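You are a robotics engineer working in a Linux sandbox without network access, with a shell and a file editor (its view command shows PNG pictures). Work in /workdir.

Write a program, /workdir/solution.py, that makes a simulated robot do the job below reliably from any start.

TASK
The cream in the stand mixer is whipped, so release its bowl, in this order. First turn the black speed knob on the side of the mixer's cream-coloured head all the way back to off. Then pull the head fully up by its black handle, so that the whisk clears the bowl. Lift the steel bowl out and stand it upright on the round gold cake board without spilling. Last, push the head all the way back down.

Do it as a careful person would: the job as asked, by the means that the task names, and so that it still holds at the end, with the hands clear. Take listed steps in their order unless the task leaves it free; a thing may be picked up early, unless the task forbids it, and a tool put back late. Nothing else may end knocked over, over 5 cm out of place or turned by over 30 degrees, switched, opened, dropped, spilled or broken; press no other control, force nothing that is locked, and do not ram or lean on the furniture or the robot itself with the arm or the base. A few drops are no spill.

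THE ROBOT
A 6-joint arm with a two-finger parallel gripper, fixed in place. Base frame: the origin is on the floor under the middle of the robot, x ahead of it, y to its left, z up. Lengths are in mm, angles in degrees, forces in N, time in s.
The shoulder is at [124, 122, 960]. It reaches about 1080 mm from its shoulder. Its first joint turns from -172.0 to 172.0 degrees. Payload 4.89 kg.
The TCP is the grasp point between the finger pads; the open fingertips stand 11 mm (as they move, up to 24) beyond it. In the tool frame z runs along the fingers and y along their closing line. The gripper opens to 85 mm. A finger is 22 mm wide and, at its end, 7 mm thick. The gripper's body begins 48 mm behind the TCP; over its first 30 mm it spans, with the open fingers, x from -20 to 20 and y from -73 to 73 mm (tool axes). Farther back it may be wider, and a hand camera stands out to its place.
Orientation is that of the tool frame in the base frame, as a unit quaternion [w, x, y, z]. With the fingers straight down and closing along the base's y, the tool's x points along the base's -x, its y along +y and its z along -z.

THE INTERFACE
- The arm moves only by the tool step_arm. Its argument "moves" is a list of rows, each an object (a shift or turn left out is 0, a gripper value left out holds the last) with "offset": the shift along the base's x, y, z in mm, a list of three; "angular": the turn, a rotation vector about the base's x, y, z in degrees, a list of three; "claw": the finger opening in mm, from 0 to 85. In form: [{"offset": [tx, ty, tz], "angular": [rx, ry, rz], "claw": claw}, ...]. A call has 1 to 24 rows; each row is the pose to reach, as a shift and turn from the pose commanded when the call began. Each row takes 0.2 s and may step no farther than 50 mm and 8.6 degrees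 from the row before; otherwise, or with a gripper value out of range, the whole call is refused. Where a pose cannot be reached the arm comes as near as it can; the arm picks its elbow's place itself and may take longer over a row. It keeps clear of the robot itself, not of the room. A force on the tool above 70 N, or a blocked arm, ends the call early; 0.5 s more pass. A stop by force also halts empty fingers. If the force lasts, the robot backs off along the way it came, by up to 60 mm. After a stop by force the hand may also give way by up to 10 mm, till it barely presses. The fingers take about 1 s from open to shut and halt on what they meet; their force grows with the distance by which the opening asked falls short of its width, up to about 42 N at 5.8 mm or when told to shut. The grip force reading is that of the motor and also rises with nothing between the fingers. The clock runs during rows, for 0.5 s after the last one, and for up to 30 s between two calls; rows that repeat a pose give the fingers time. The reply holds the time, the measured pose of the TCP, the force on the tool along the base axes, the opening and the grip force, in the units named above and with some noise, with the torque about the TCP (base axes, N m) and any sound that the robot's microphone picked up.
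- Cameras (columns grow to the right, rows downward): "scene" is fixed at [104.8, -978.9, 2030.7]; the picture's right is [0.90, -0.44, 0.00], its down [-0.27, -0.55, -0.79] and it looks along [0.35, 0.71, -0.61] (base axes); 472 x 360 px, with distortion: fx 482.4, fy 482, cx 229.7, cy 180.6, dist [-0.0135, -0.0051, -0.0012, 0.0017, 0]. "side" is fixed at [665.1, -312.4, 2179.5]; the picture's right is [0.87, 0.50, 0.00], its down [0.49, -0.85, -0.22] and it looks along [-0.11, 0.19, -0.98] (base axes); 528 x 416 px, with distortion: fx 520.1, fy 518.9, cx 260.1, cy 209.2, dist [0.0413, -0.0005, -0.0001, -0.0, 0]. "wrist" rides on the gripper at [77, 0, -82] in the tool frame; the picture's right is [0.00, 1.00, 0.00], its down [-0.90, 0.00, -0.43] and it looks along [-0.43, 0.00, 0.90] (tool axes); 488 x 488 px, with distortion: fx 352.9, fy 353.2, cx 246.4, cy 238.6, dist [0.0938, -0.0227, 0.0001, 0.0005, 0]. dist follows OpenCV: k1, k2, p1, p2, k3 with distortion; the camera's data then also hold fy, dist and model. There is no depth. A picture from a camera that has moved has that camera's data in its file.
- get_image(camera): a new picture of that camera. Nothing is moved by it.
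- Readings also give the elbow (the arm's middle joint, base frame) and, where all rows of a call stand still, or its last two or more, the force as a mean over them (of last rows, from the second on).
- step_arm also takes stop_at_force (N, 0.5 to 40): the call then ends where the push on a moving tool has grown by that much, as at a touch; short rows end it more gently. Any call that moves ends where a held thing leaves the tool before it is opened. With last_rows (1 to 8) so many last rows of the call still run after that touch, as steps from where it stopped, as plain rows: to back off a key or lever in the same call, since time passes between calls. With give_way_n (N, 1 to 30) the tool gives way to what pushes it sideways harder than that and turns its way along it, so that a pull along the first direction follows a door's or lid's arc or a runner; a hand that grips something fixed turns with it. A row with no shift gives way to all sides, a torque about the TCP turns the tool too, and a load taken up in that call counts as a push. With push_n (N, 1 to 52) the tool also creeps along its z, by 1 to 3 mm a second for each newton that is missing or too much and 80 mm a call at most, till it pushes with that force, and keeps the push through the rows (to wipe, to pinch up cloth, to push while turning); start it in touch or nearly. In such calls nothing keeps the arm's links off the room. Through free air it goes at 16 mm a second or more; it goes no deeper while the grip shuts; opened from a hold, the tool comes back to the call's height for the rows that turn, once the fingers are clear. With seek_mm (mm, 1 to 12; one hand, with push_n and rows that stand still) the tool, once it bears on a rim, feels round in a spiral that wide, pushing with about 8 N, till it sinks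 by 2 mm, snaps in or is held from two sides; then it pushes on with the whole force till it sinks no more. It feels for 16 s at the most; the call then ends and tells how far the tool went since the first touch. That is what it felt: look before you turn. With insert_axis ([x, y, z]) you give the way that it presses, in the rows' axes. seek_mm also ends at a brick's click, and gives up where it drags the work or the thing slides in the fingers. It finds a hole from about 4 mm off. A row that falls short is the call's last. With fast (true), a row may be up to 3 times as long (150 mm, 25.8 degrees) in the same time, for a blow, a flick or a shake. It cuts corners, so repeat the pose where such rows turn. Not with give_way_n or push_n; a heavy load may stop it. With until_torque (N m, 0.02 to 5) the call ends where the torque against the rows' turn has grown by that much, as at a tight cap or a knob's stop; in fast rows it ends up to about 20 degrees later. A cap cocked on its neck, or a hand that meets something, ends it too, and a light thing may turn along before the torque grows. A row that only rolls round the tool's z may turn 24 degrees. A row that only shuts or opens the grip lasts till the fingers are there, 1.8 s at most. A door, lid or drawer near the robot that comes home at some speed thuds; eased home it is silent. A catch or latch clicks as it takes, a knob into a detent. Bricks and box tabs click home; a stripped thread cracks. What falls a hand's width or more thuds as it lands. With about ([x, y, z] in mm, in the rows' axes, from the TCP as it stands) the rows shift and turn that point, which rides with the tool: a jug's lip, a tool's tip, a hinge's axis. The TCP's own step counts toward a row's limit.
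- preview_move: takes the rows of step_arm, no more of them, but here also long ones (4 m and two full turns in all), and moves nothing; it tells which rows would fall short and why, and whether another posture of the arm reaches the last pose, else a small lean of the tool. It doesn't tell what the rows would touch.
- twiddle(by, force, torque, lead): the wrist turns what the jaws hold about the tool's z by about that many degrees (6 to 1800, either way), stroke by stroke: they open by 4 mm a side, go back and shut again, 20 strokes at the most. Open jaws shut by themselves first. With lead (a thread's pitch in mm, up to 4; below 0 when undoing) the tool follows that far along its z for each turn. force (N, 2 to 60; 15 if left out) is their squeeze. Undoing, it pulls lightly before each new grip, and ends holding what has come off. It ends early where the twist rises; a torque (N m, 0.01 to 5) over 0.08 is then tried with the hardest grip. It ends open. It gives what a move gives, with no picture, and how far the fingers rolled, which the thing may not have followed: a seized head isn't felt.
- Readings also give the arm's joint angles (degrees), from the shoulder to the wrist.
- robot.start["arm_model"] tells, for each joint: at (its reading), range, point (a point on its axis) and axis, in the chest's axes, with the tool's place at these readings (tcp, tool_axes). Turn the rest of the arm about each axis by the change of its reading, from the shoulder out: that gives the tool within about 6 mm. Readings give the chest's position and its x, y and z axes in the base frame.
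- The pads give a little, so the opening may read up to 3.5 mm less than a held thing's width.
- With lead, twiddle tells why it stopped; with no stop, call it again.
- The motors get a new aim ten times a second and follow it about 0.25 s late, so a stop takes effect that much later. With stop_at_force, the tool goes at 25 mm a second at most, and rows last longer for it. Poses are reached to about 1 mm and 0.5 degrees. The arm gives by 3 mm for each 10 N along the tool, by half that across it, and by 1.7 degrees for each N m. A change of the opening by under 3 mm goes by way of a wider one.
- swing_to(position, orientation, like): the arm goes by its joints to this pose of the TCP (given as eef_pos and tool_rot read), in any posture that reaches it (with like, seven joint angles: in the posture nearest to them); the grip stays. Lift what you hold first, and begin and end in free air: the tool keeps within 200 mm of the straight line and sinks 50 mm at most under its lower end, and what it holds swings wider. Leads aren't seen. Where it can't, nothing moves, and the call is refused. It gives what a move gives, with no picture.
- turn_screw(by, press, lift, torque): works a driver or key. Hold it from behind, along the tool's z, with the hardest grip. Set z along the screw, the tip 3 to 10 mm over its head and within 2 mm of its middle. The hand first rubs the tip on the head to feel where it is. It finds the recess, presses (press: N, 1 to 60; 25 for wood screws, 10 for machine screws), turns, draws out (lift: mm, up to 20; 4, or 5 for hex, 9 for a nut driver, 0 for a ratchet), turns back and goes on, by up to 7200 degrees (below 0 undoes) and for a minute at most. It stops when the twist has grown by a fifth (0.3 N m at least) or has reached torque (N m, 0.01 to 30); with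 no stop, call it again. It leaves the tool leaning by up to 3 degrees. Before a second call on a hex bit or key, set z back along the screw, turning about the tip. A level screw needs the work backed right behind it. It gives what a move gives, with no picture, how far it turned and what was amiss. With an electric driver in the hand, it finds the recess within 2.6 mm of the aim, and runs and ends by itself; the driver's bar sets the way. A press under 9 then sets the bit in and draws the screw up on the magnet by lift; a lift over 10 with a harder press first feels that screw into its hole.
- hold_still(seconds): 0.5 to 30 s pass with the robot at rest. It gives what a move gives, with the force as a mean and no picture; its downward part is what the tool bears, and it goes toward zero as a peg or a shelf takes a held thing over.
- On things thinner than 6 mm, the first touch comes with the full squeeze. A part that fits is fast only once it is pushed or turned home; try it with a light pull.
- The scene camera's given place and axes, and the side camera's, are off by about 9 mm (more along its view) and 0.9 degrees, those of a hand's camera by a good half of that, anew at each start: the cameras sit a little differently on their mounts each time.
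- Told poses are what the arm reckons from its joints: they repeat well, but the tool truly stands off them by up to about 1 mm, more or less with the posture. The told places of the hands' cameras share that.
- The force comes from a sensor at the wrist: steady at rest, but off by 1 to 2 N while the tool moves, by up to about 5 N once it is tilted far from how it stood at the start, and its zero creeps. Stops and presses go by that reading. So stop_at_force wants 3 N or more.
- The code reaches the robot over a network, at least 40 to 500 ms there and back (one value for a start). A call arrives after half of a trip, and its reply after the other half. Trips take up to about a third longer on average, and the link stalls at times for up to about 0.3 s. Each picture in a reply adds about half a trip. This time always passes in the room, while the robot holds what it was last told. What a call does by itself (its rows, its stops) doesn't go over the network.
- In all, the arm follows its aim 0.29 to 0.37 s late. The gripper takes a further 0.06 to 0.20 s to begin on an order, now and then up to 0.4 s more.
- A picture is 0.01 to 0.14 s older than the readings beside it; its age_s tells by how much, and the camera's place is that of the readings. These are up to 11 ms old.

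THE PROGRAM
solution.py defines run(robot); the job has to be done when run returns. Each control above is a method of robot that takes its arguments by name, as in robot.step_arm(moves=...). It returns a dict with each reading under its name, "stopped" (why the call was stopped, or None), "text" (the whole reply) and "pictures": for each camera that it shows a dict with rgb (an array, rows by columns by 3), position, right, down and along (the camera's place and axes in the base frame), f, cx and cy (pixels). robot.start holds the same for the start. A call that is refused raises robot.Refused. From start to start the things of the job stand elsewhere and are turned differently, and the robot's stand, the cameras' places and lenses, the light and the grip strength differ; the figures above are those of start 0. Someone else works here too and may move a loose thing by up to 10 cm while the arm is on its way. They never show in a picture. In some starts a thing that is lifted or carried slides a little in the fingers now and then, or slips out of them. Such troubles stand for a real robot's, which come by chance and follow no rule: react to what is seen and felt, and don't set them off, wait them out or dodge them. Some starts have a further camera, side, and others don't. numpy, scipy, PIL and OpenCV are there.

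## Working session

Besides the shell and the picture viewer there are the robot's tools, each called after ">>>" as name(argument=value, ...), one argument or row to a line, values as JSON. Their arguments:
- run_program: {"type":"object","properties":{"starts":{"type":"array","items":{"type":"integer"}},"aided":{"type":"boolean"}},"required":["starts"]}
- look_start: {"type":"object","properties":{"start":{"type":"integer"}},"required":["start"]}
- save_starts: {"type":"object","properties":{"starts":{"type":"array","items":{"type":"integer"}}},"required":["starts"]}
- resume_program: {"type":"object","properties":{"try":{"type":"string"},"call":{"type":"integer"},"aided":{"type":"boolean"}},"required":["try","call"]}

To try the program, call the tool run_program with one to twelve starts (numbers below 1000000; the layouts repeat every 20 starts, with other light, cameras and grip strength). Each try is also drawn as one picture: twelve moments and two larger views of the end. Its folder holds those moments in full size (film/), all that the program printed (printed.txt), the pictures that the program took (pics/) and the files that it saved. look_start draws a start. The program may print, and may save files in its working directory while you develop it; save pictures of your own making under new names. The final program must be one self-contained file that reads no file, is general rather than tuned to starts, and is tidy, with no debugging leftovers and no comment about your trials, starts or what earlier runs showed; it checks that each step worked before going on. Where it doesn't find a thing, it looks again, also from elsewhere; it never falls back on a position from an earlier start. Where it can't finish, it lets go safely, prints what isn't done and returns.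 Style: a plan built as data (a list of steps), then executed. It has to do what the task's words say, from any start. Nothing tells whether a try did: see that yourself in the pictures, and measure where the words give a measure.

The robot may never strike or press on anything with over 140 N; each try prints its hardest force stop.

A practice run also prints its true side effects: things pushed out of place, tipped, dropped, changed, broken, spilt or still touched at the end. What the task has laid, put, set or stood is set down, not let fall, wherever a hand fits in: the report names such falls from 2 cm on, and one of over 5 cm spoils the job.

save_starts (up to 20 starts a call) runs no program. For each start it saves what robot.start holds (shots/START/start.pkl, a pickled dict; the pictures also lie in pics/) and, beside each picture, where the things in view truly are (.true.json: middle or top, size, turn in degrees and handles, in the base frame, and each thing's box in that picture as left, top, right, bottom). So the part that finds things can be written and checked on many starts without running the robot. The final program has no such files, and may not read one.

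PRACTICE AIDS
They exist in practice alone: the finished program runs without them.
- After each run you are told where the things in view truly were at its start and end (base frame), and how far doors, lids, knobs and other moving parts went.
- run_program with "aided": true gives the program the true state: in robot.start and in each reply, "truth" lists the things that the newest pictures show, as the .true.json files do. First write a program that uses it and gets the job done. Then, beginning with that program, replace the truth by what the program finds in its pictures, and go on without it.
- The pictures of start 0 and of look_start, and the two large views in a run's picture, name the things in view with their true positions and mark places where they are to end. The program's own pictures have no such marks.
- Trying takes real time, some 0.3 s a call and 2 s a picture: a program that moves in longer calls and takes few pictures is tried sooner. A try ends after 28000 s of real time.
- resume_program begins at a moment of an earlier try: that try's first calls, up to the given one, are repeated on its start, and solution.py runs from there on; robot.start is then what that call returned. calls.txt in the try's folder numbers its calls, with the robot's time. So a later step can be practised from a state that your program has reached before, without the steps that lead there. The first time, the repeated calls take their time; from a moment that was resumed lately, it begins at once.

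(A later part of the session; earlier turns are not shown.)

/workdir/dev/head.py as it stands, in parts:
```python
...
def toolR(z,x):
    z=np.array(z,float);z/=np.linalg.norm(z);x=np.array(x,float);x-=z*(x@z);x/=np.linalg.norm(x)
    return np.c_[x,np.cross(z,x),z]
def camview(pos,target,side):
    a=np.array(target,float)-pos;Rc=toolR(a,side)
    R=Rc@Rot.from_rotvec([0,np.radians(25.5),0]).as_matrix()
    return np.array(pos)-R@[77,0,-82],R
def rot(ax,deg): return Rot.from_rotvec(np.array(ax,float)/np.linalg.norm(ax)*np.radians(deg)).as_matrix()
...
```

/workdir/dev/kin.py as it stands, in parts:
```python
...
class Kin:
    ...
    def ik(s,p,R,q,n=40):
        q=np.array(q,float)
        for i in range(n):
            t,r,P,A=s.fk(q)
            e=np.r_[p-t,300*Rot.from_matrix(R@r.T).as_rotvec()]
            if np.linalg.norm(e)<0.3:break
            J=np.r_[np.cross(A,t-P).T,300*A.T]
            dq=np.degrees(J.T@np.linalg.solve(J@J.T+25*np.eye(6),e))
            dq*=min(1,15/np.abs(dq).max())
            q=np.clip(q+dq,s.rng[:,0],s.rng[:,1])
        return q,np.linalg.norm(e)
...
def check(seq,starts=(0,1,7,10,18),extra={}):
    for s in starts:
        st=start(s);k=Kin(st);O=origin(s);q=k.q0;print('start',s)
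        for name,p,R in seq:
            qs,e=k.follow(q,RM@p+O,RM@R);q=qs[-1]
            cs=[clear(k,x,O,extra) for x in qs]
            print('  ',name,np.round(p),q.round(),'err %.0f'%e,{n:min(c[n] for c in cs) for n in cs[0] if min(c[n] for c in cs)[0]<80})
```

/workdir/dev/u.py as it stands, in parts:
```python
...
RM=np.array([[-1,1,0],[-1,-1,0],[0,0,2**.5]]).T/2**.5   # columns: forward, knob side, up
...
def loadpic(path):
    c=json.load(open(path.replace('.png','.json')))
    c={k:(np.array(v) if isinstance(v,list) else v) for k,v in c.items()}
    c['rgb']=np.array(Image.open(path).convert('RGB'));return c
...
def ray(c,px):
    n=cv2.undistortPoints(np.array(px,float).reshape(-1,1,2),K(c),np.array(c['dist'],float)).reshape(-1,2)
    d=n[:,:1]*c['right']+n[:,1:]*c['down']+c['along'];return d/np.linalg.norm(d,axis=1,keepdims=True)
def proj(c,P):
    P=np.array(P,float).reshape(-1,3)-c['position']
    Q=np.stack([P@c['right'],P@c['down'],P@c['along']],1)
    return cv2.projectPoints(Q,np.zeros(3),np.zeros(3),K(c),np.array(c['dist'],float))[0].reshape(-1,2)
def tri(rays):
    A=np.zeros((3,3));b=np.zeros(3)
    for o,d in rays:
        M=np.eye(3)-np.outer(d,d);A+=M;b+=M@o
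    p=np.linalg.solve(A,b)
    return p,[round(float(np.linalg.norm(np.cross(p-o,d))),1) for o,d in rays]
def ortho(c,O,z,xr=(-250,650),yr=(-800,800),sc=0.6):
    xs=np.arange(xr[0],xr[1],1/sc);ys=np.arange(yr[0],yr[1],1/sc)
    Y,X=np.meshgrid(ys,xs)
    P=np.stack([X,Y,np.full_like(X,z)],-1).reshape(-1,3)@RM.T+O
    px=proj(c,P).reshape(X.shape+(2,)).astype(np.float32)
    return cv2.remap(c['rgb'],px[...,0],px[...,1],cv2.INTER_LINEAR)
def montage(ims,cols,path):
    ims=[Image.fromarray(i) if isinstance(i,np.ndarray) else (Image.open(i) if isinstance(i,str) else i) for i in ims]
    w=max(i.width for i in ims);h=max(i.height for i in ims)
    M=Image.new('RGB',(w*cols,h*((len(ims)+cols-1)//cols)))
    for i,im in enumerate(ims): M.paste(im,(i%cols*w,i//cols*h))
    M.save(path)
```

>>> run_program(
  starts=[10],
  aided=true,
)

```text
start 10: the program ran to its end; ended at 42 s after 26 calls; force stops 0; side effects: none; picture: runs/002_start10/film.png
truly, at the start (base frame, mm): stand mixer speed dial middle [594.0, -372.0, 1198.0], turned to 40.0 degrees (shut 0.0, open 120.0); stand mixer head middle [593.0, -268.0, 1196.0], turned to -0.0 degrees (shut 0.0, open 50.0); mixer bowl middle [523.0, -224.0, 1026.0], turned -135.0 degrees; cake board middle [672.0, 18.0, 911.0], turned 47.0 degrees
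truly, at the end (base frame, mm): stand mixer speed dial middle [594.0, -372.0, 1198.0], turned to 40.0 degrees (shut 0.0, open 120.0); stand mixer head middle [593.0, -268.0, 1196.0], turned to -0.0 degrees (shut 0.0, open 50.0); mixer bowl middle [523.0, -224.0, 1026.0], turned -135.0 degrees; cake board middle [672.0, 18.0, 911.0], turned 47.0 degrees; stand mixer beater middle [536.0, -211.0, 1041.0], turned to 17417.4 degrees (shut 0.0, open 180.0); strawberry jam jar middle [932.0, -168.0, 1411.0], turned -135.0 degrees; lid middle [932.0, -168.0, 1459.0], turned -135.0 degrees; honey jar middle [1010.0, -91.0, 1408.0], turned -135.0 degrees; lid middle [1010.0, -91.0, 1452.0], turned -135.0 degrees; stand mixer middle [586.0, -260.0, 1022.0], turned -135.0 degrees
truly, parts that move: stand mixer speed dial turns from 0 (shut) to 120 (open) degrees: 40 at the start, 40 to 40 on the way, 40 at the end; stand mixer head turns from 0 (shut) to 50 (open) degrees: -0 at the start, -0 to -0 on the way, -0 at the end; stand mixer beater turns from 0 (shut) to 180 (open) degrees: 4259.4 at the start, 4259.4 to 17417.4 on the way, 17417.4 at the end; microwave door turns from 0 (shut) to 100 (open) degrees: 0 at the start, 0 to 0 on the way, 0 at the end
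0, 1041.0], None), ('ixer', None, [135.0, -1.0, 1022.0], 0)]
left t 40.0 p [ 273.2 -204.  1313.4] dp [-43.1  -1.3  11.9] dr [-1.7  2.5  2.3] F [-0.  -0.4  0.8] T [-0.07 -0.06  0.07] w 85.2 0.1 q [ -0.  45.   0.   3.  15. 129.  53.] None {}
   truth [('dial', 40.0, [50.0, 73.0, 1198.0], None), ('head', -0.0, [124.0, 0.0, 1196.0], None), ('bowl', None, [205.0, 18.0, 1026.0], 0), ('oard', None, [271.0, -258.0, 911.0], 0), ('ater', 16974.6, [205.0, 0.0, 1041.0], None), (' jar', None, [-45.0, -310.0, 1411.0], 0), ('lid', None, [-45.0, -310.0, 1459.0], 0), (' jar', None, [-45.0, -420.0, 1408.0], 0), ('lid', None, [-45.0, -420.0, 1452.0], 0), ('ixer', None, [135.0, -1.0, 1022.0], 0)]
t: 40.0
eef_pos: [632.1, -18.6, 1313.4]
tool_rot: [-0.093, 0.324, 0.852, -0.401]
wrist_force: [0.3, 0.3, 0.8]
wrist_torque: [0.09, -0.01, 0.07]
gripper_width: 85.2
grip_force: 0.1
joint angles: [-0.2, 44.7, 0.0, 2.9, 15.4, 128.6, 52.9]
elbow: [359.1, 5.9, 1262.0]
out of reach, approached as far as the arm can: row 6 (row 6: joint 3 at its end (1 is at the shoulder); short by 4.0 mm and 1.0 degrees)
joints allow a turn about the tool's z of: [120.0, -220.0]
chest position: [-0.2, -0.1, 960.1]
chest axes: [[1.0, 0.0, 0.0], [0.0, 1.0, 0.0], [0.0, 0.0, 1.0]]
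dict_keys(['stopped', 'text', 't', 'eef_pos', 'tool_rot', 'wrist_force', 'wrist_torque', 'gripper_width', 'grip_force', 'joint angles', 'elbow', 'out of reach, approached as far as the arm can', "joints allow a turn about the tool's z of", 'chest position', 'chest axes', 'truth', 'pictures'])
taken
dict_keys(['stopped', 'text', 'taken', 'truth', 'pictures'])
   truth [('dial', 40.0, [50.0, 73.0, 1198.0], None), ('head', -0.0, [124.0, 0.0, 1196.0], None), ('bowl', None, [205.0, 18.0, 1026.0], 0), ('oard', None, [271.0, -258.0, 911.0], 0), ('ater', 17140.2, [205.0, 0.0, 1041.0], None), (' jar', None, [-45.0, -310.0, 1411.0], 0), ('lid', None, [-45.0, -310.0, 1459.0], 0), (' jar', None, [-45.0, -420.0, 1408.0], 0), ('lid', None, [-45.0, -420.0, 1452.0], 0), ('ixer', None, [135.0, -1.0, 1022.0], 0)]
   truth [('dial', 40.0, [50.0, 73.0, 1198.0], None), ('head', -0.0, [124.0, 0.0, 1196.0], None), ('bowl', None, [205.0, 18.0, 1026.0], 0), ('oard', None, [271.0, -258.0, 911.0], 0), ('ater', 17309.4, [205.0, 0.0, 1041.0], None), (' jar', None, [-45.0, -310.0, 1411.0], 0), ('lid', None, [-45.0, -310.0, 1459.0], 0), (' jar', None, [-45.0, -420.0, 1408.0], 0), ('lid', None, [-45.0, -420.0, 1452.0], 0), ('ixer', None, [135.0, -1.0, 1022.0], 0)]
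```

```bash
cd /workdir; ls runs/002_start10 runs/002_start10/pics | head -70; grep -v truth runs/002_start10/printed.txt | cut -c1-220 | head -14; cat runs/002_start10/calls.txt | head -5 | cut -c1-300; cd dev; python3 -c "
from u import *
f=sorted(glob.glob('../runs/002_start10/pics/*wrist.png'));print(f)
montage(f[-12:],4,'../pics/o.png')"
```

```text
runs/002_start10:
calls.txt
film
film.png
pics
printed.txt
solution.py

runs/002_start10/pics:
000_scene.json
000_scene.png
000_side.json
000_side.png
000_wrist.json
000_wrist.png
002_wrist.json
002_wrist.png
004_wrist.json
004_wrist.png
007_wrist.json
007_wrist.png
010_wrist.json
010_wrist.png
012_wrist.json
012_wrist.png
015_wrist.json
015_wrist.png
017_wrist.json
017_wrist.png
019_wrist.json
019_wrist.png
022_wrist.json
022_wrist.png
025_wrist.json
025_wrist.png
027_wrist.json
027_wrist.png
030_wrist.json
030_wrist.png
031_scene.json
031_scene.png
032_side.json
032_side.png
[{'name': 'stand mixer speed dial', 'centre': [594.0, -372.0, 1198.0], 'handles': [[595.0, -371.0, 1198.0]], 'moves': 'turns', 'axis': [0.71, 0.71, 0.0], 'pivot': [602.0, -364.0, 1198.0], 'now': 40.0, 'shut_open': [0.0, 
hi t 2.6 p [4.0010e+02 7.0000e-01 1.4497e+03] dp [ 0.1  0.7 -0.3] dr [ 0.  -0.3  0.1] F [ 0.2 -0.6  0.2] T [0.1  0.04 0.  ] w 85.2 0.1 q [-32. -15.   0.  59.  60.  94.  12.] None {}
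top t 5.0 p [ 2.3830e+02 -3.0000e-01  1.4655e+03] dp [ 0.5 -0.3 -0.1] dr [ 0.  -0.2  0.1] F [ 0.5 -0.4  0.6] T [0.08 0.02 0.  ] w 85.2 0.0 q [-38.  11.   0.  28.  50.  91.   7.] None {}
top2 t 8.9 p [ 161.    -5.6 1440.2] dp [ 0.4 -0.1  0.4] dr [-0.2 -0.2 -0.2] F [ 1.2 -0.8  0.7] T [ 0.16  0.1  -0.04] w 85.2 0.0 q [-45.   4.   0.  50.  77.  76.  90.] None {}
top3 t 12.9 p [1.4320e+02 8.0000e-01 1.4023e+03] dp [-0.4  0.8  0.3] dr [0.1 0.  0.1] F [ 0.4 -0.2  0.3] T [0.07 0.01 0.03] w 85.2 0.0 q [-39.  12.   0.  42.  69.  92.   6.] None {}
top4 t 16.9 p [ 131.2   77.1 1447.2] dp [0.4 0.7 0. ] dr [-0.1  0.   0.1] F [0.4 0.2 0.3] T [-0.01  0.02  0.02] w 85.2 0.2 q [-50.  17.   0.  25.  57.  84. -95.] None {}
knob1 t 21.2 p [ 117.   205.3 1327.7] dp [-0.  -0.2  0.5] dr [ 0.2 -0.3  0.1] F [ 1.6  2.  -1.2] T [-0.29  0.21 -0.14] w 85.2 0.1 q [-77.  18.   0.  46.  39.  50. -39.] None {}
knob2 t 23.2 p [  53.6  148.9 1246.1] dp [-0.6 -0.5 -0. ] dr [-0.  -0.1  0.1] F [ 1.1  2.8 -1.5] T [-0.37  0.16 -0.14] w 85.2 0.1 q [-71.  26.   0.  50.  40.  41. -44.] None {}
knob3 t 25.4 p [ 158.5  183.6 1297.1] dp [-0.1 -0.1 -0.5] dr [-0.1  0.  -0.1] F [ 1.4  1.3 -0.7] T [-0.18  0.21 -0.03] w 85.2 0.0 q [-82.  -4.   0.  81.  66.  39. -33.] None {}
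side t 27.7 p [ 284.2  198.5 1264.2] dp [-45.2  -5.6  12.5] dr [-1.3  1.9 -2.1] F [ 0.5  0.8 -0.7] T [-0.13  0.09  0.01] w 85.2 0.1 q [-92. -13.   0.  88.  48.  50. -51.] None {}
front t 32.8 p [ 376.3   -2.2 1285.4] dp [-45.1  -5.7  12.6] dr [-1.9 -1.2  1.7] F [ 1.1 -0.8  0.5] T [ 0.07 -0.    0.03] w 85.2 0.0 q [-14. -33.   0. 117. 127. 124. -67.] None {}
front t 36.5 p [ 366.7  -54.  1283.3] dp [-45.3  -5.7  12.5] dr [-1.3  2.3  1.3] F [ 0.9 -1.5  0.8] T [ 0.14 -0.    0.  ] w 85.2 0.1 q [ -8. -19.   0.  97.  97. 124.  25.] None {}
left t 40.0 p [ 273.2 -204.  1313.4] dp [-43.1  -1.3  11.9] dr [-1.7  2.5  2.3] F [-0.  -0.4  0.8] T [-0.07 -0.06  0.07] w 85.2 0.1 q [ -0.  45.   0.   3.  15. 129.  53.] None {}
t: 40.0
1 2.6 s step_arm
2 2.9 s get_image
3 5.0 s step_arm
4 5.2 s get_image
5 8.9 s step_arm
['../runs/002_start10/pics/000_wrist.png', '../runs/002_start10/pics/002_wrist.png', '../runs/002_start10/pics/004_wrist.png', '../runs/002_start10/pics/007_wrist.png', '../runs/002_start10/pics/010_wrist.png', '../runs/002_start10/pics/012_wrist.png', '../runs/002_start10/pics/015_wrist.png', '../runs/002_start10/pics/017_wrist.png', '../runs/002_start10/pics/019_wrist.png', '../runs/002_start10/pics/022_wrist.png', '../runs/002_start10/pics/025_wrist.png', '../runs/002_start10/pics/027_wrist.png', '../runs/002_start10/pics/030_wrist.png']
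```

View /workdir/pics/o.png

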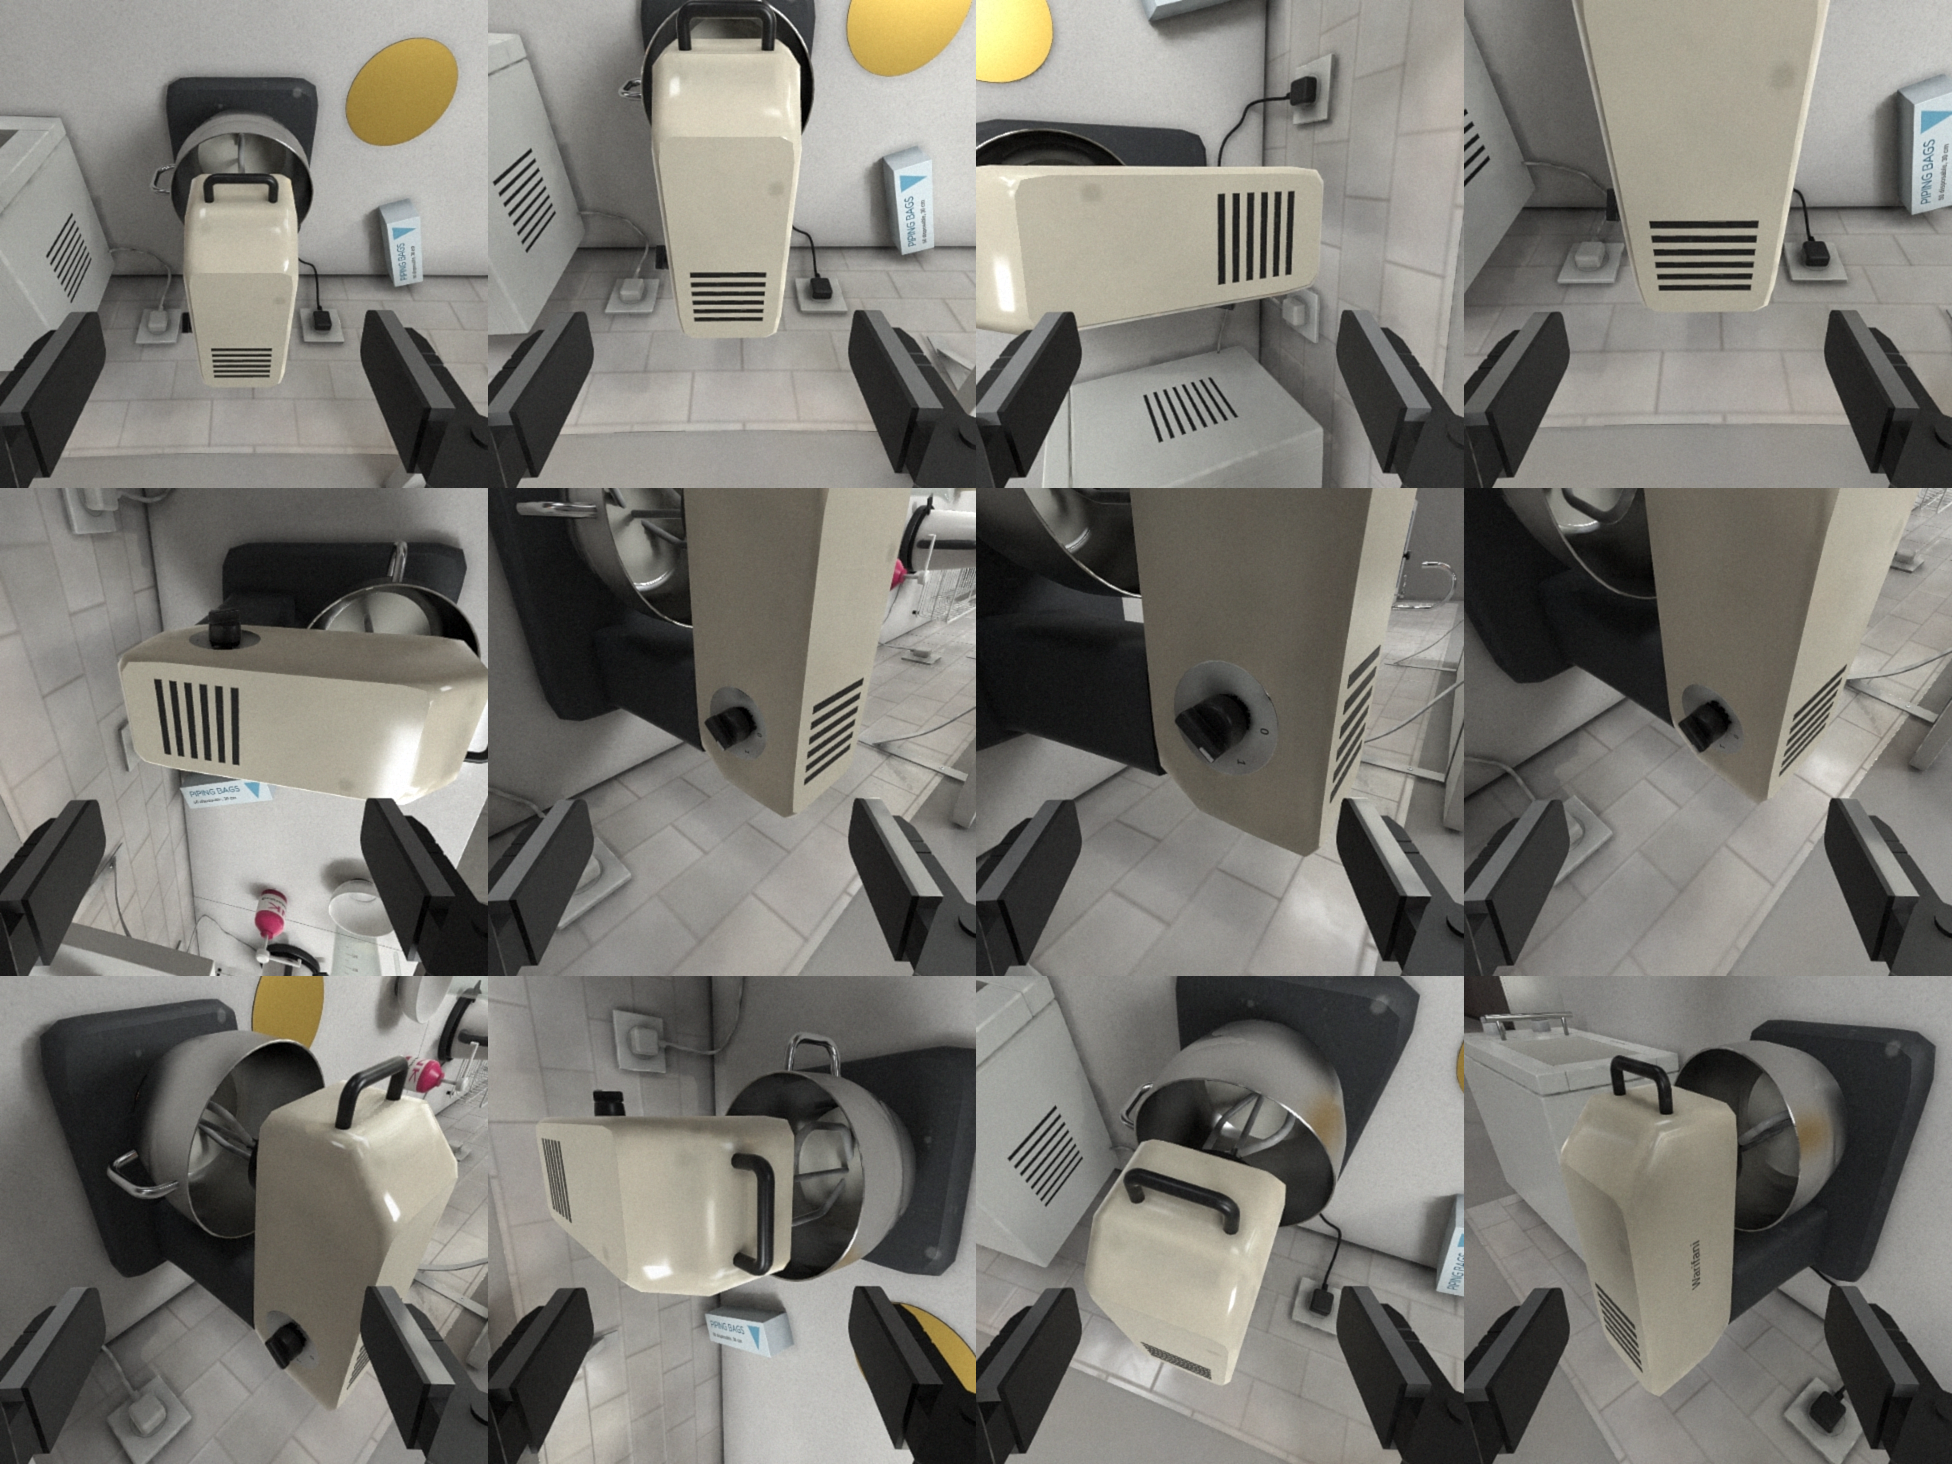

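```bash
cd /workdir/dev; cat > c.py <<'E'
from u import *
f=sorted(glob.glob('../runs/002_start10/pics/*wrist.png'))[1:]
C=[loadpic(x) for x in f]
def crop(i,x,y,r=60,s=4,g=0.55):
    im=C[i]['rgb'][y-r:y+r,x-r:x+r];im=(255*(im/255.)**g).astype(np.uint8)
    return cv2.resize(im,None,fx=s*60/r,fy=s*60/r,interpolation=cv2.INTER_CUBIC)
montage([crop(6,245,230,70),crop(4,225,145,40),crop(9,120,130,40),crop(5,245,232,45),crop(8,140,195,60),crop(9,325,85,60),crop(10,210,170,130),crop(9,340,200,100)],4,'../pics/o.png')
E
python3 c.py
```

```text
(no output)
```

View /workdir/pics/o.png

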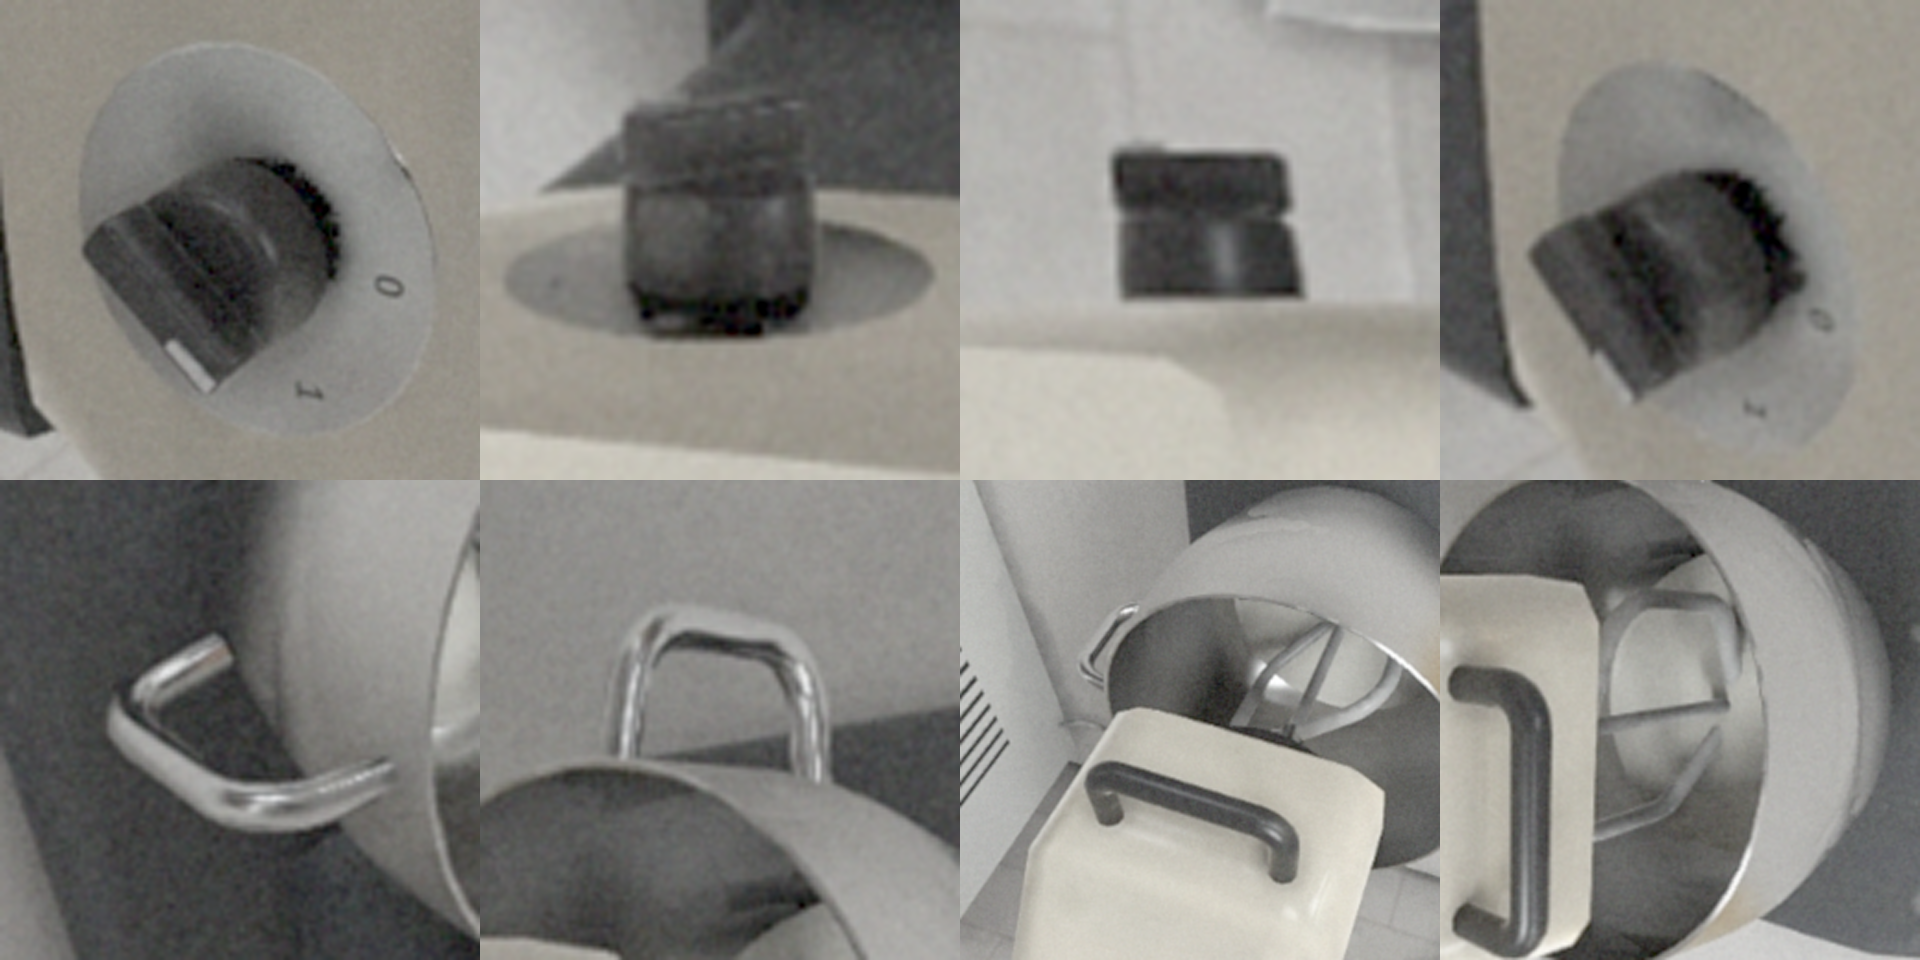

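```bash
cd /workdir/dev; cat > d.py <<'E'
from u import *
from scipy.optimize import least_squares
from scipy.spatial.transform import Rotation as Rot
from scipy.ndimage import map_coordinates
f=sorted(glob.glob('../runs/002_start10/pics/*wrist.png'))[1:]
C=[loadpic(x) for x in f]
O=np.array([681,-356,0.])
ims=[];obs=[]
for i in (0,1,2,3,4):
    c=C[i];im=ortho(c,O,1255,(-60,100),(-80,80),3);ims.append(im)
    g=cv2.GaussianBlur(im.mean(2).astype(np.float32),(0,0),1.5)
    lo,hi=np.percentile(g[120:360,150:330],[10,90])
    n,lab,st,ce=cv2.connectedComponentsWithStats((g<(lo+hi)/2).astype(np.uint8))
    k=[j for j in range(1,n) if 180<st[j,2]<270 and st[j,3]<40];k.sort(key=lambda j:ce[j,1])
    print(i,[(np.round(ce[j]/3+[-80,-60],1).tolist(),round(st[j,2]/3,1),round(st[j,4]/st[j,2]/3,1)) for j in k])
    P=[]
    for j in k:
        y,x=np.nonzero(lab==j);d=np.linalg.eigh(np.cov(x,y));ax=d[1][:,1]*np.sign(d[1][0,1]);L=np.sqrt(12*d[0][1])
        for sg in(-1,1):
            q=(ce[j]+sg*ax*L/2)/3+[-80,-60];P.append(RM@[q[1],q[0],1255]+O)
    obs.append((c,proj(c,P)))
def fix(c,e):
    R=np.c_[c['right'],c['down'],c['along']];d=dict(c);d['position']=c['position']+R@e[:3];R=R@Rot.from_rotvec(np.radians(e[3:6])).as_matrix()
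    d['right'],d['down'],d['along']=R.T;return d
def res(x):
    x0,y0,z,yaw,pitch,L=x[6:]
    P=np.array([[ (j-2.5)*pitch,s*L/2,0] for j in range(6) for s in(-1,1)])@Rot.from_rotvec([0,0,np.radians(yaw)]).as_matrix().T+[x0,y0,z]
    return np.concatenate([(proj(fix(c,x[:6]),P@RM.T+O)-p).ravel()/.2 for c,p in obs]+[x[:3]/5,x[3:6]/.5])
r=least_squares(res,[0]*6+[10,0,1255,0,14,76]);print(r.x.round(2),np.std(r.fun)*.2,np.sqrt(np.diag(np.linalg.inv(r.jac.T@r.jac))).round(2))
np.save('e002.npy',r.x[:6])
C=[fix(c,r.x[:6]) for c in C]
def plane(c,o,a,b,ra,rb,sc):
    B,A=np.meshgrid(np.arange(rb[0],rb[1],1/sc),np.arange(ra[0],ra[1],1/sc))
    P=(np.array(o)+A[...,None]*a+B[...,None]*b).reshape(-1,3)@RM.T+O
    px=proj(c,P).reshape(A.shape+(2,)).astype(np.float32)
    im=cv2.remap(c['rgb'],px[...,0],px[...,1],cv2.INTER_CUBIC);im=(255*(im/255.)**.6).astype(np.uint8)
    st=10 if sc>3 else 50
    for t in range(-1000,1000,st):
        for u in range(-1000,1000,st):
            if ra[0]<t<ra[1] and rb[0]<u<rb[1]: cv2.circle(im,(int((u-rb[0])*sc),int((t-ra[0])*sc)),2 if t or u else 4,(255,0,0),-1)
    return im
def T(*o):
    p,e=tri([(RM.T@(C[i]['position']-O),RM.T@ray(C[i],px)[0]) for i,px in o]);return p.round(1),e
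cr=lambda x,y,r,u,v:(x-r+(u%480+.5)*r/240-.5,y-r+(v%480+.5)*r/240-.5)
print('pointer outer end',T((6,cr(245,230,70,211,386)),(5,cr(245,232,45,1632,397)),(9,cr(120,130,40,1122,146))))
print('pointer inner end',T((6,cr(245,230,70,171,344)),(5,cr(245,232,45,1594,355)),(9,cr(120,130,40,1163,147))))
print('0',T((6,cr(245,230,70,389,287)),(5,cr(245,232,45,1820,320))))
print('1',T((6,cr(245,230,70,310,391)),(5,cr(245,232,45,1754,410))))
X,Y,Z=np.eye(3)
ims=[plane(C[6],[50,61,1198],-Z,-X,(-40,40),(-40,40),6),plane(C[6],[50,86,1198],-Z,-X,(-40,40),(-40,40),6),plane(C[9],[50,70,1198],-Y,Z,(-40,40),(-40,40),6),plane(C[4],[50,70,1198],-Y,X,(-40,40),(-40,40),6),
plane(C[1],[300,0,1198],X,Y,(-60,60),(-60,60),4),plane(C[8],[205,100,1050],-Z,Y,(-60,60),(-60,60),4),plane(C[8],[205,0,1100],X,Y,(-120,120),(-120,120),2),plane(C[11],[205,0,1100],X,Y,(-120,120),(-120,120),2)]
montage(ims,4,'../pics/o.png')
E
python3 d.py
```

```text
0 [([7.1, -0.0], np.float64(80.7), np.float64(7.6)), ([6.6, 14.1], np.float64(81.0), np.float64(7.5)), ([6.3, 28.3], np.float64(81.0), np.float64(7.9)), ([7.2, 42.5], np.float64(80.7), np.float64(7.5)), ([6.5, 56.6], np.float64(80.3), np.float64(7.1)), ([6.9, 70.9], np.float64(80.7), np.float64(7.0))]
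1 [([6.8, 2.6], np.float64(80.7), np.float64(6.7)), ([6.7, 16.6], np.float64(80.0), np.float64(6.6)), ([6.3, 30.8], np.float64(80.3), np.float64(7.0)), ([6.0, 44.9], np.float64(80.7), np.float64(6.9)), ([6.1, 58.9], np.float64(80.7), np.float64(6.8)), ([6.2, 73.0], np.float64(80.3), np.float64(7.2))]
2 [([-0.3, 11.7], np.float64(79.7), np.float64(6.9)), ([-0.7, 25.7], np.float64(79.7), np.float64(6.8)), ([0.2, 39.6], np.float64(79.7), np.float64(6.6)), ([0.1, 53.5], np.float64(79.7), np.float64(6.8)), ([0.1, 67.6], np.float64(80.0), np.float64(6.7)), ([0.7, 81.4], np.float64(80.0), np.float64(6.7))]
3 [([5.9, 1.8], np.float64(81.0), np.float64(7.2)), ([5.2, 16.1], np.float64(81.0), np.float64(6.9)), ([5.5, 30.2], np.float64(81.3), np.float64(6.9)), ([6.0, 44.5], np.float64(81.0), np.float64(7.0)), ([5.8, 58.7], np.float64(81.3), np.float64(7.2)), ([6.2, 73.0], np.float64(81.0), np.float64(7.0))]
4 [([-4.2, -2.7], np.float64(82.0), np.float64(7.0)), ([-4.1, 11.7], np.float64(81.7), np.float64(6.9)), ([-4.0, 26.0], np.float64(81.7), np.float64(6.9)), ([-4.1, 40.4], np.float64(81.3), np.float64(6.9)), ([-3.5, 54.7], np.float64(81.3), np.float64(6.8)), ([-3.6, 69.0], np.float64(81.3), np.float64(6.8))]
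[ 4.12000e+00 -1.74000e+00  1.82000e+00 -3.00000e-01  3.70000e-01
  9.00000e-02  4.19700e+01 -2.80000e-01  1.25907e+03  2.10000e-01
  1.38900e+01  7.87000e+01] 0.25573600760700765 [0.25 0.3  0.8  0.05 0.04 0.06 0.13 0.06 0.24 0.07 0.03 0.19]
pointer outer end (array([  40.8,   87. , 1208.8]), [0.4, 0.4, 0.7])
pointer inner end (array([  45.8,   87.5, 1202.4]), [0.3, 0.6, 0.4])
0 (array([  50.8,   62.3, 1225.6]), [0.0, 0.0])
1 (array([  28.7,   62.8, 1212.9]), [0.2, 0.2])
```

View /workdir/pics/o.png

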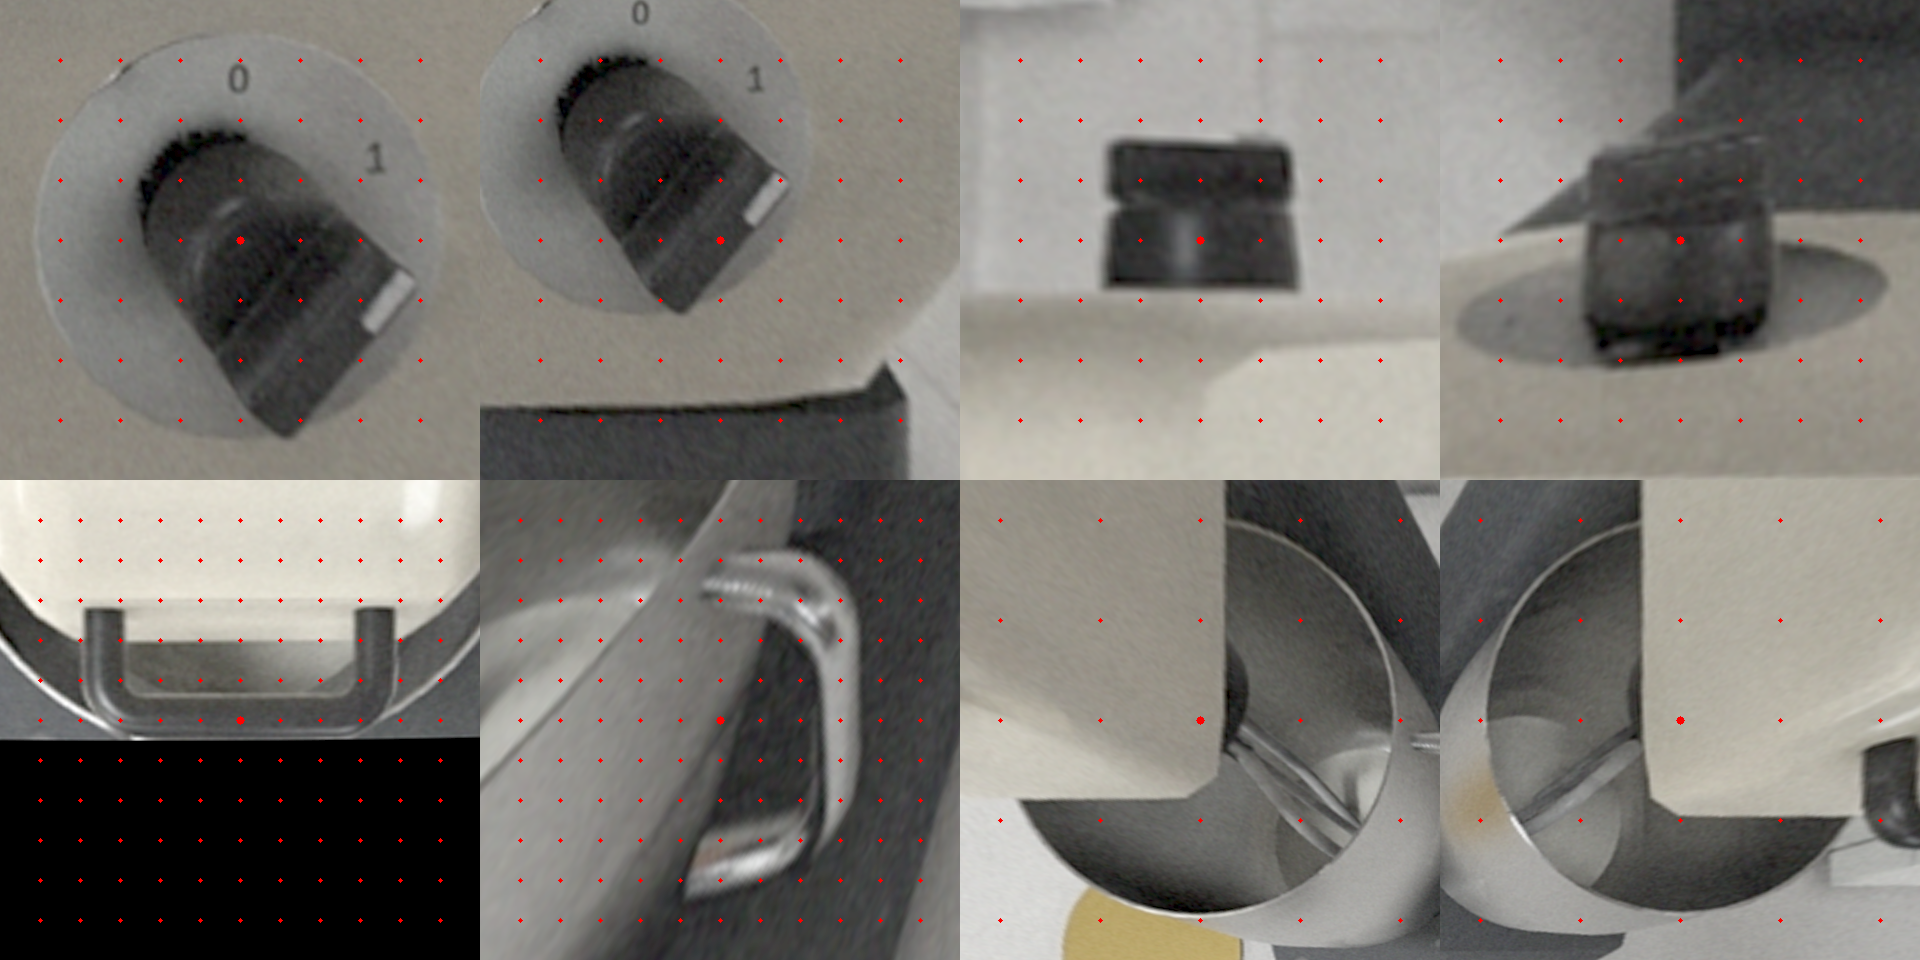

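```bash
cd /workdir/dev; sed -i 's/if np.linalg.norm(e)<0.3:break/if np.linalg.norm(e)<0.3 or i>25:break/; s/dq\*=min(1,15/dq*=min(1,3/' kin.py; cat > b.py <<'E'
from kin import *
from head import rot
def knob(beta,phi,back=0):
    b=np.radians(beta);R=toolR([0,-np.cos(b),-np.sin(b)],[0,-1,1])
    p=np.array([0,65.5,0])-R@[11,0,23.5+back];T=rot([0,1,0],phi)
    return T@p+[50,0,1198],T@R
def handle(a,g,sx,back=0):
    p=rot([0,-1,0],a)@[300,0,56]+[0,0,1142];R=rot([0,-1,0],g)@toolR([-1,0,0],[0,sx,0])
    return p-R[:,2]*(10+back),R
seq=[('hi',np.array([420,0,1400.]),toolR([-.4,0,-1],[1,0,0])),
('v1',*camview([280,0,1470],[80,0,1259],[1,0,0])),
('v2',*camview([170,-50,1470],[42,0,1259],[0,-1,0])),
('v3',*camview([200,100,1450],[42,0,1259],[1,0,0])),
('k0',*knob(40,0,60)),('k1',*knob(40,0)),('k2',*knob(40,25)),('k3',*knob(40,48)),('k4',*knob(40,48,60)),
('via',np.array([370,120,1300.]),toolR([-1,-.3,-1],[0,-1,0])),
('h0',*handle(0,20,-1,50)),('h1',*handle(0,20,-1)),('h2',*handle(25,35,-1)),('h3',*handle(50,45,-1)),('h4',*handle(50,45,-1,50))]
check(seq,starts=(1,7,10,18),extra={'head':([-40,-62,1140],[275,62,1260])})
E
python3 b.py
```

```text
start 1
   hi [ 420.    0. 1400.] [-26. -11.  68.  78.  97.  18.] err 0 {}
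   v1 [ 181.    0. 1416.] [-34.  28.  16.  62.  93.  10.] err 0 {}
   v2 [ 119.    5. 1386.] [-41.  17.  48.  97.  78.  94.] err 0 {}
   v3 [ 109.   69. 1391.] [-52.  41.   2.  47.  62.  -2.] err 41 {}
   k0 [  50.  137. 1243.] [-62.  40.  27.  49.  43.  65.] err 117 {'head': (63, 5)}
   k1 [  50.   91. 1205.] [-58.  36.  42.  62.  42.  70.] err 0 {'head': (45, 5)}
   k2 [  53.   91. 1204.] [-60.  23.  69.  99.  36.  67.] err 0 {'head': (36, 5)}
   k3 [  55.   91. 1202.] [-61.  19.  86. 135.  30.  68.] err 0 {'mw': (29, 2), 'head': (20, 5)}
   k4 [  84.  137. 1228.] [-66.  14.  87. 123.  28.  59.] err 0 {'mw': (51, 2), 'head': (46, 5)}
   via [ 370.  120. 1300.] [-61. -33. 111. 119.  67.  78.] err 0 {'head': (64, 5)}
   h0 [ 356.    0. 1219.] [-21. -15. 129. 183. 112.  99.] err 0 {}
   h1 [ 309.    0. 1201.] [-25.  -8. 127. 188. 109.  97.] err 0 {}
   h2 [ 256.    0. 1325.] [-29.  -8.  98. 143. 103. 100.] err 0 {'head': (67, 5)}
   h3 [ 157.    0. 1415.] [-33.   8.  61. 114.  99.  99.] err 0 {}
   h4 [ 192.    0. 1450.] [-32.   6.  58. 109.  99.  99.] err 0 {}
start 7
   hi [ 420.    0. 1400.] [-10. -14.  70.  74. 102.  33.] err 0 {}
   v1 [ 181.    0. 1416.] [-26.  14.  38.  69.  96.  18.] err 0 {}
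   v2 [ 119.    5. 1386.] [-34.   5.  63. 101.  82. 100.] err 0 {}
   v3 [ 109.   69. 1391.] [-48.  14.  44.  68.  62.   3.] err 0 {}
   k0 [  50.  137. 1243.] [-60.  20.  60.  63.  42.  67.] err 0 {}
   k1 [  50.   91. 1205.] [-56.  19.  68.  74.  41.  73.] err 0 {'head': (45, 5)}
   k2 [  53.   91. 1204.] [-57.   9.  88. 107.  36.  71.] err 0 {'head': (36, 5)}
   k3 [  55.   91. 1202.] [-59.   7. 103. 143.  31.  72.] err 0 {'mw': (23, 2), 'head': (20, 5)}
   k4 [  84.  137. 1228.] [-65.   0. 104. 128.  28.  61.] err 0 {'mw': (46, 2), 'head': (46, 5)}
   via [ 370.  120. 1300.] [-51. -45. 114. 113.  74.  85.] err 0 {'head': (64, 5)}
   h0 [ 356.    0. 1219.] [ -1. -18. 131. 176. 131. 108.] err 0 {}
   h1 [ 309.    0. 1201.] [ -7. -12. 130. 183. 125. 105.] err 0 {}
   h2 [ 256.    0. 1325.] [-15. -15. 102. 139. 114. 108.] err 0 {'head': (67, 5)}
   h3 [ 157.    0. 1415.] [-23.   0.  70. 113. 105. 106.] err 0 {}
   h4 [ 192.    0. 1450.] [-22.  -2.  66. 107. 106. 107.] err 0 {}
start 10
   hi [ 420.    0. 1400.] [-30. -25.  77.  73.  96.  14.] err 0 {}
   v1 [ 181.    0. 1416.] [-38.   6.  48.  72.  92.   7.] err 0 {}
   v2 [ 119.    5. 1386.] [-46.  -0.  68.  98.  75.  89.] err 0 {}
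   v3 [ 109.   69. 1391.] [-59.  13.  43.  61.  61. -10.] err 0 {}
   k0 [  50.  137. 1243.] [-69.  24.  53.  51.  45.  56.] err 0 {}
   k1 [  50.   91. 1205.] [-65.  21.  63.  62.  44.  61.] err 0 {'head': (45, 5)}
   k2 [  53.   91. 1204.] [-67.  10.  84.  90.  36.  54.] err 0 {'head': (36, 5)}
   k3 [  55.   91. 1202.] [-69.   5. 100. 121.  27.  52.] err 0 {'mw': (57, 2), 'head': (20, 5)}
   k4 [  84.  137. 1228.] [-76.   1.  98. 101.  26.  38.] err 0 {'mw': (72, 4), 'head': (46, 5)}
   via [ 370.  120. 1300.] [-99. -53. 109.  75.  47.  39.] err 0 {'counter': (71, 0), 'head': (64, 5)}
   h0 [ 356.    0. 1219.] [-23. -35. 140. 173. 111.  98.] err 0 {}
   h1 [ 309.    0. 1201.] [-28. -28. 139. 181. 106.  96.] err 0 {}
   h2 [ 256.    0. 1325.] [-33. -25. 109. 139. 100.  97.] err 0 {'head': (67, 5)}
   h3 [ 157.    0. 1415.] [-37.  -7.  77. 115.  96.  96.] err 0 {}
   h4 [ 192.    0. 1450.] [-36. -10.  74. 109.  96.  96.] err 0 {}
start 18
   hi [ 420.    0. 1400.] [-19.  -6.  64.  78.  99.  25.] err 0 {}
   v1 [ 181.    0. 1416.] [-30.  42.   2.  48.  95.  15.] err 118 {}
   v2 [ 119.    5. 1386.] [-36.  19.  45.  97.  81.  98.] err 0 {}
   v3 [ 109.   69. 1391.] [-47.  43.   2.  48.  62.   3.] err 72 {}
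   k0 [  50.  137. 1243.] [-58.  38.  32.  55.  42.  70.] err 85 {'head': (68, 5)}
   k1 [  50.   91. 1205.] [-55.  35.  44.  68.  41.  75.] err 0 {'head': (45, 5)}
   k2 [  53.   91. 1204.] [-56.  24.  70. 106.  37.  74.] err 0 {'head': (36, 5)}
   k3 [  55.   91. 1202.] [-56.  20.  86. 143.  32.  76.] err 0 {'mw': (18, 2), 'head': (20, 5)}
   k4 [  84.  137. 1228.] [-61.  15.  88. 132.  30.  67.] err 0 {'mw': (37, 3), 'head': (46, 5)}
   via [ 370.  120. 1300.] [-49. -30. 110. 124.  75.  87.] err 0 {'head': (64, 5)}
   h0 [ 356.    0. 1219.] [-13.  -9. 125. 183. 120. 102.] err 0 {}
   h1 [ 309.    0. 1201.] [-17.  -3. 122. 187. 116. 100.] err 0 {}
   h2 [ 256.    0. 1325.] [-22.  -4.  94. 143. 109. 104.] err 0 {'head': (67, 5)}
   h3 [ 157.    0. 1415.] [-27.  12.  57. 112. 102. 103.] err 0 {}
   h4 [ 192.    0. 1450.] [-26.  10.  54. 107. 103. 104.] err 0 {}
```

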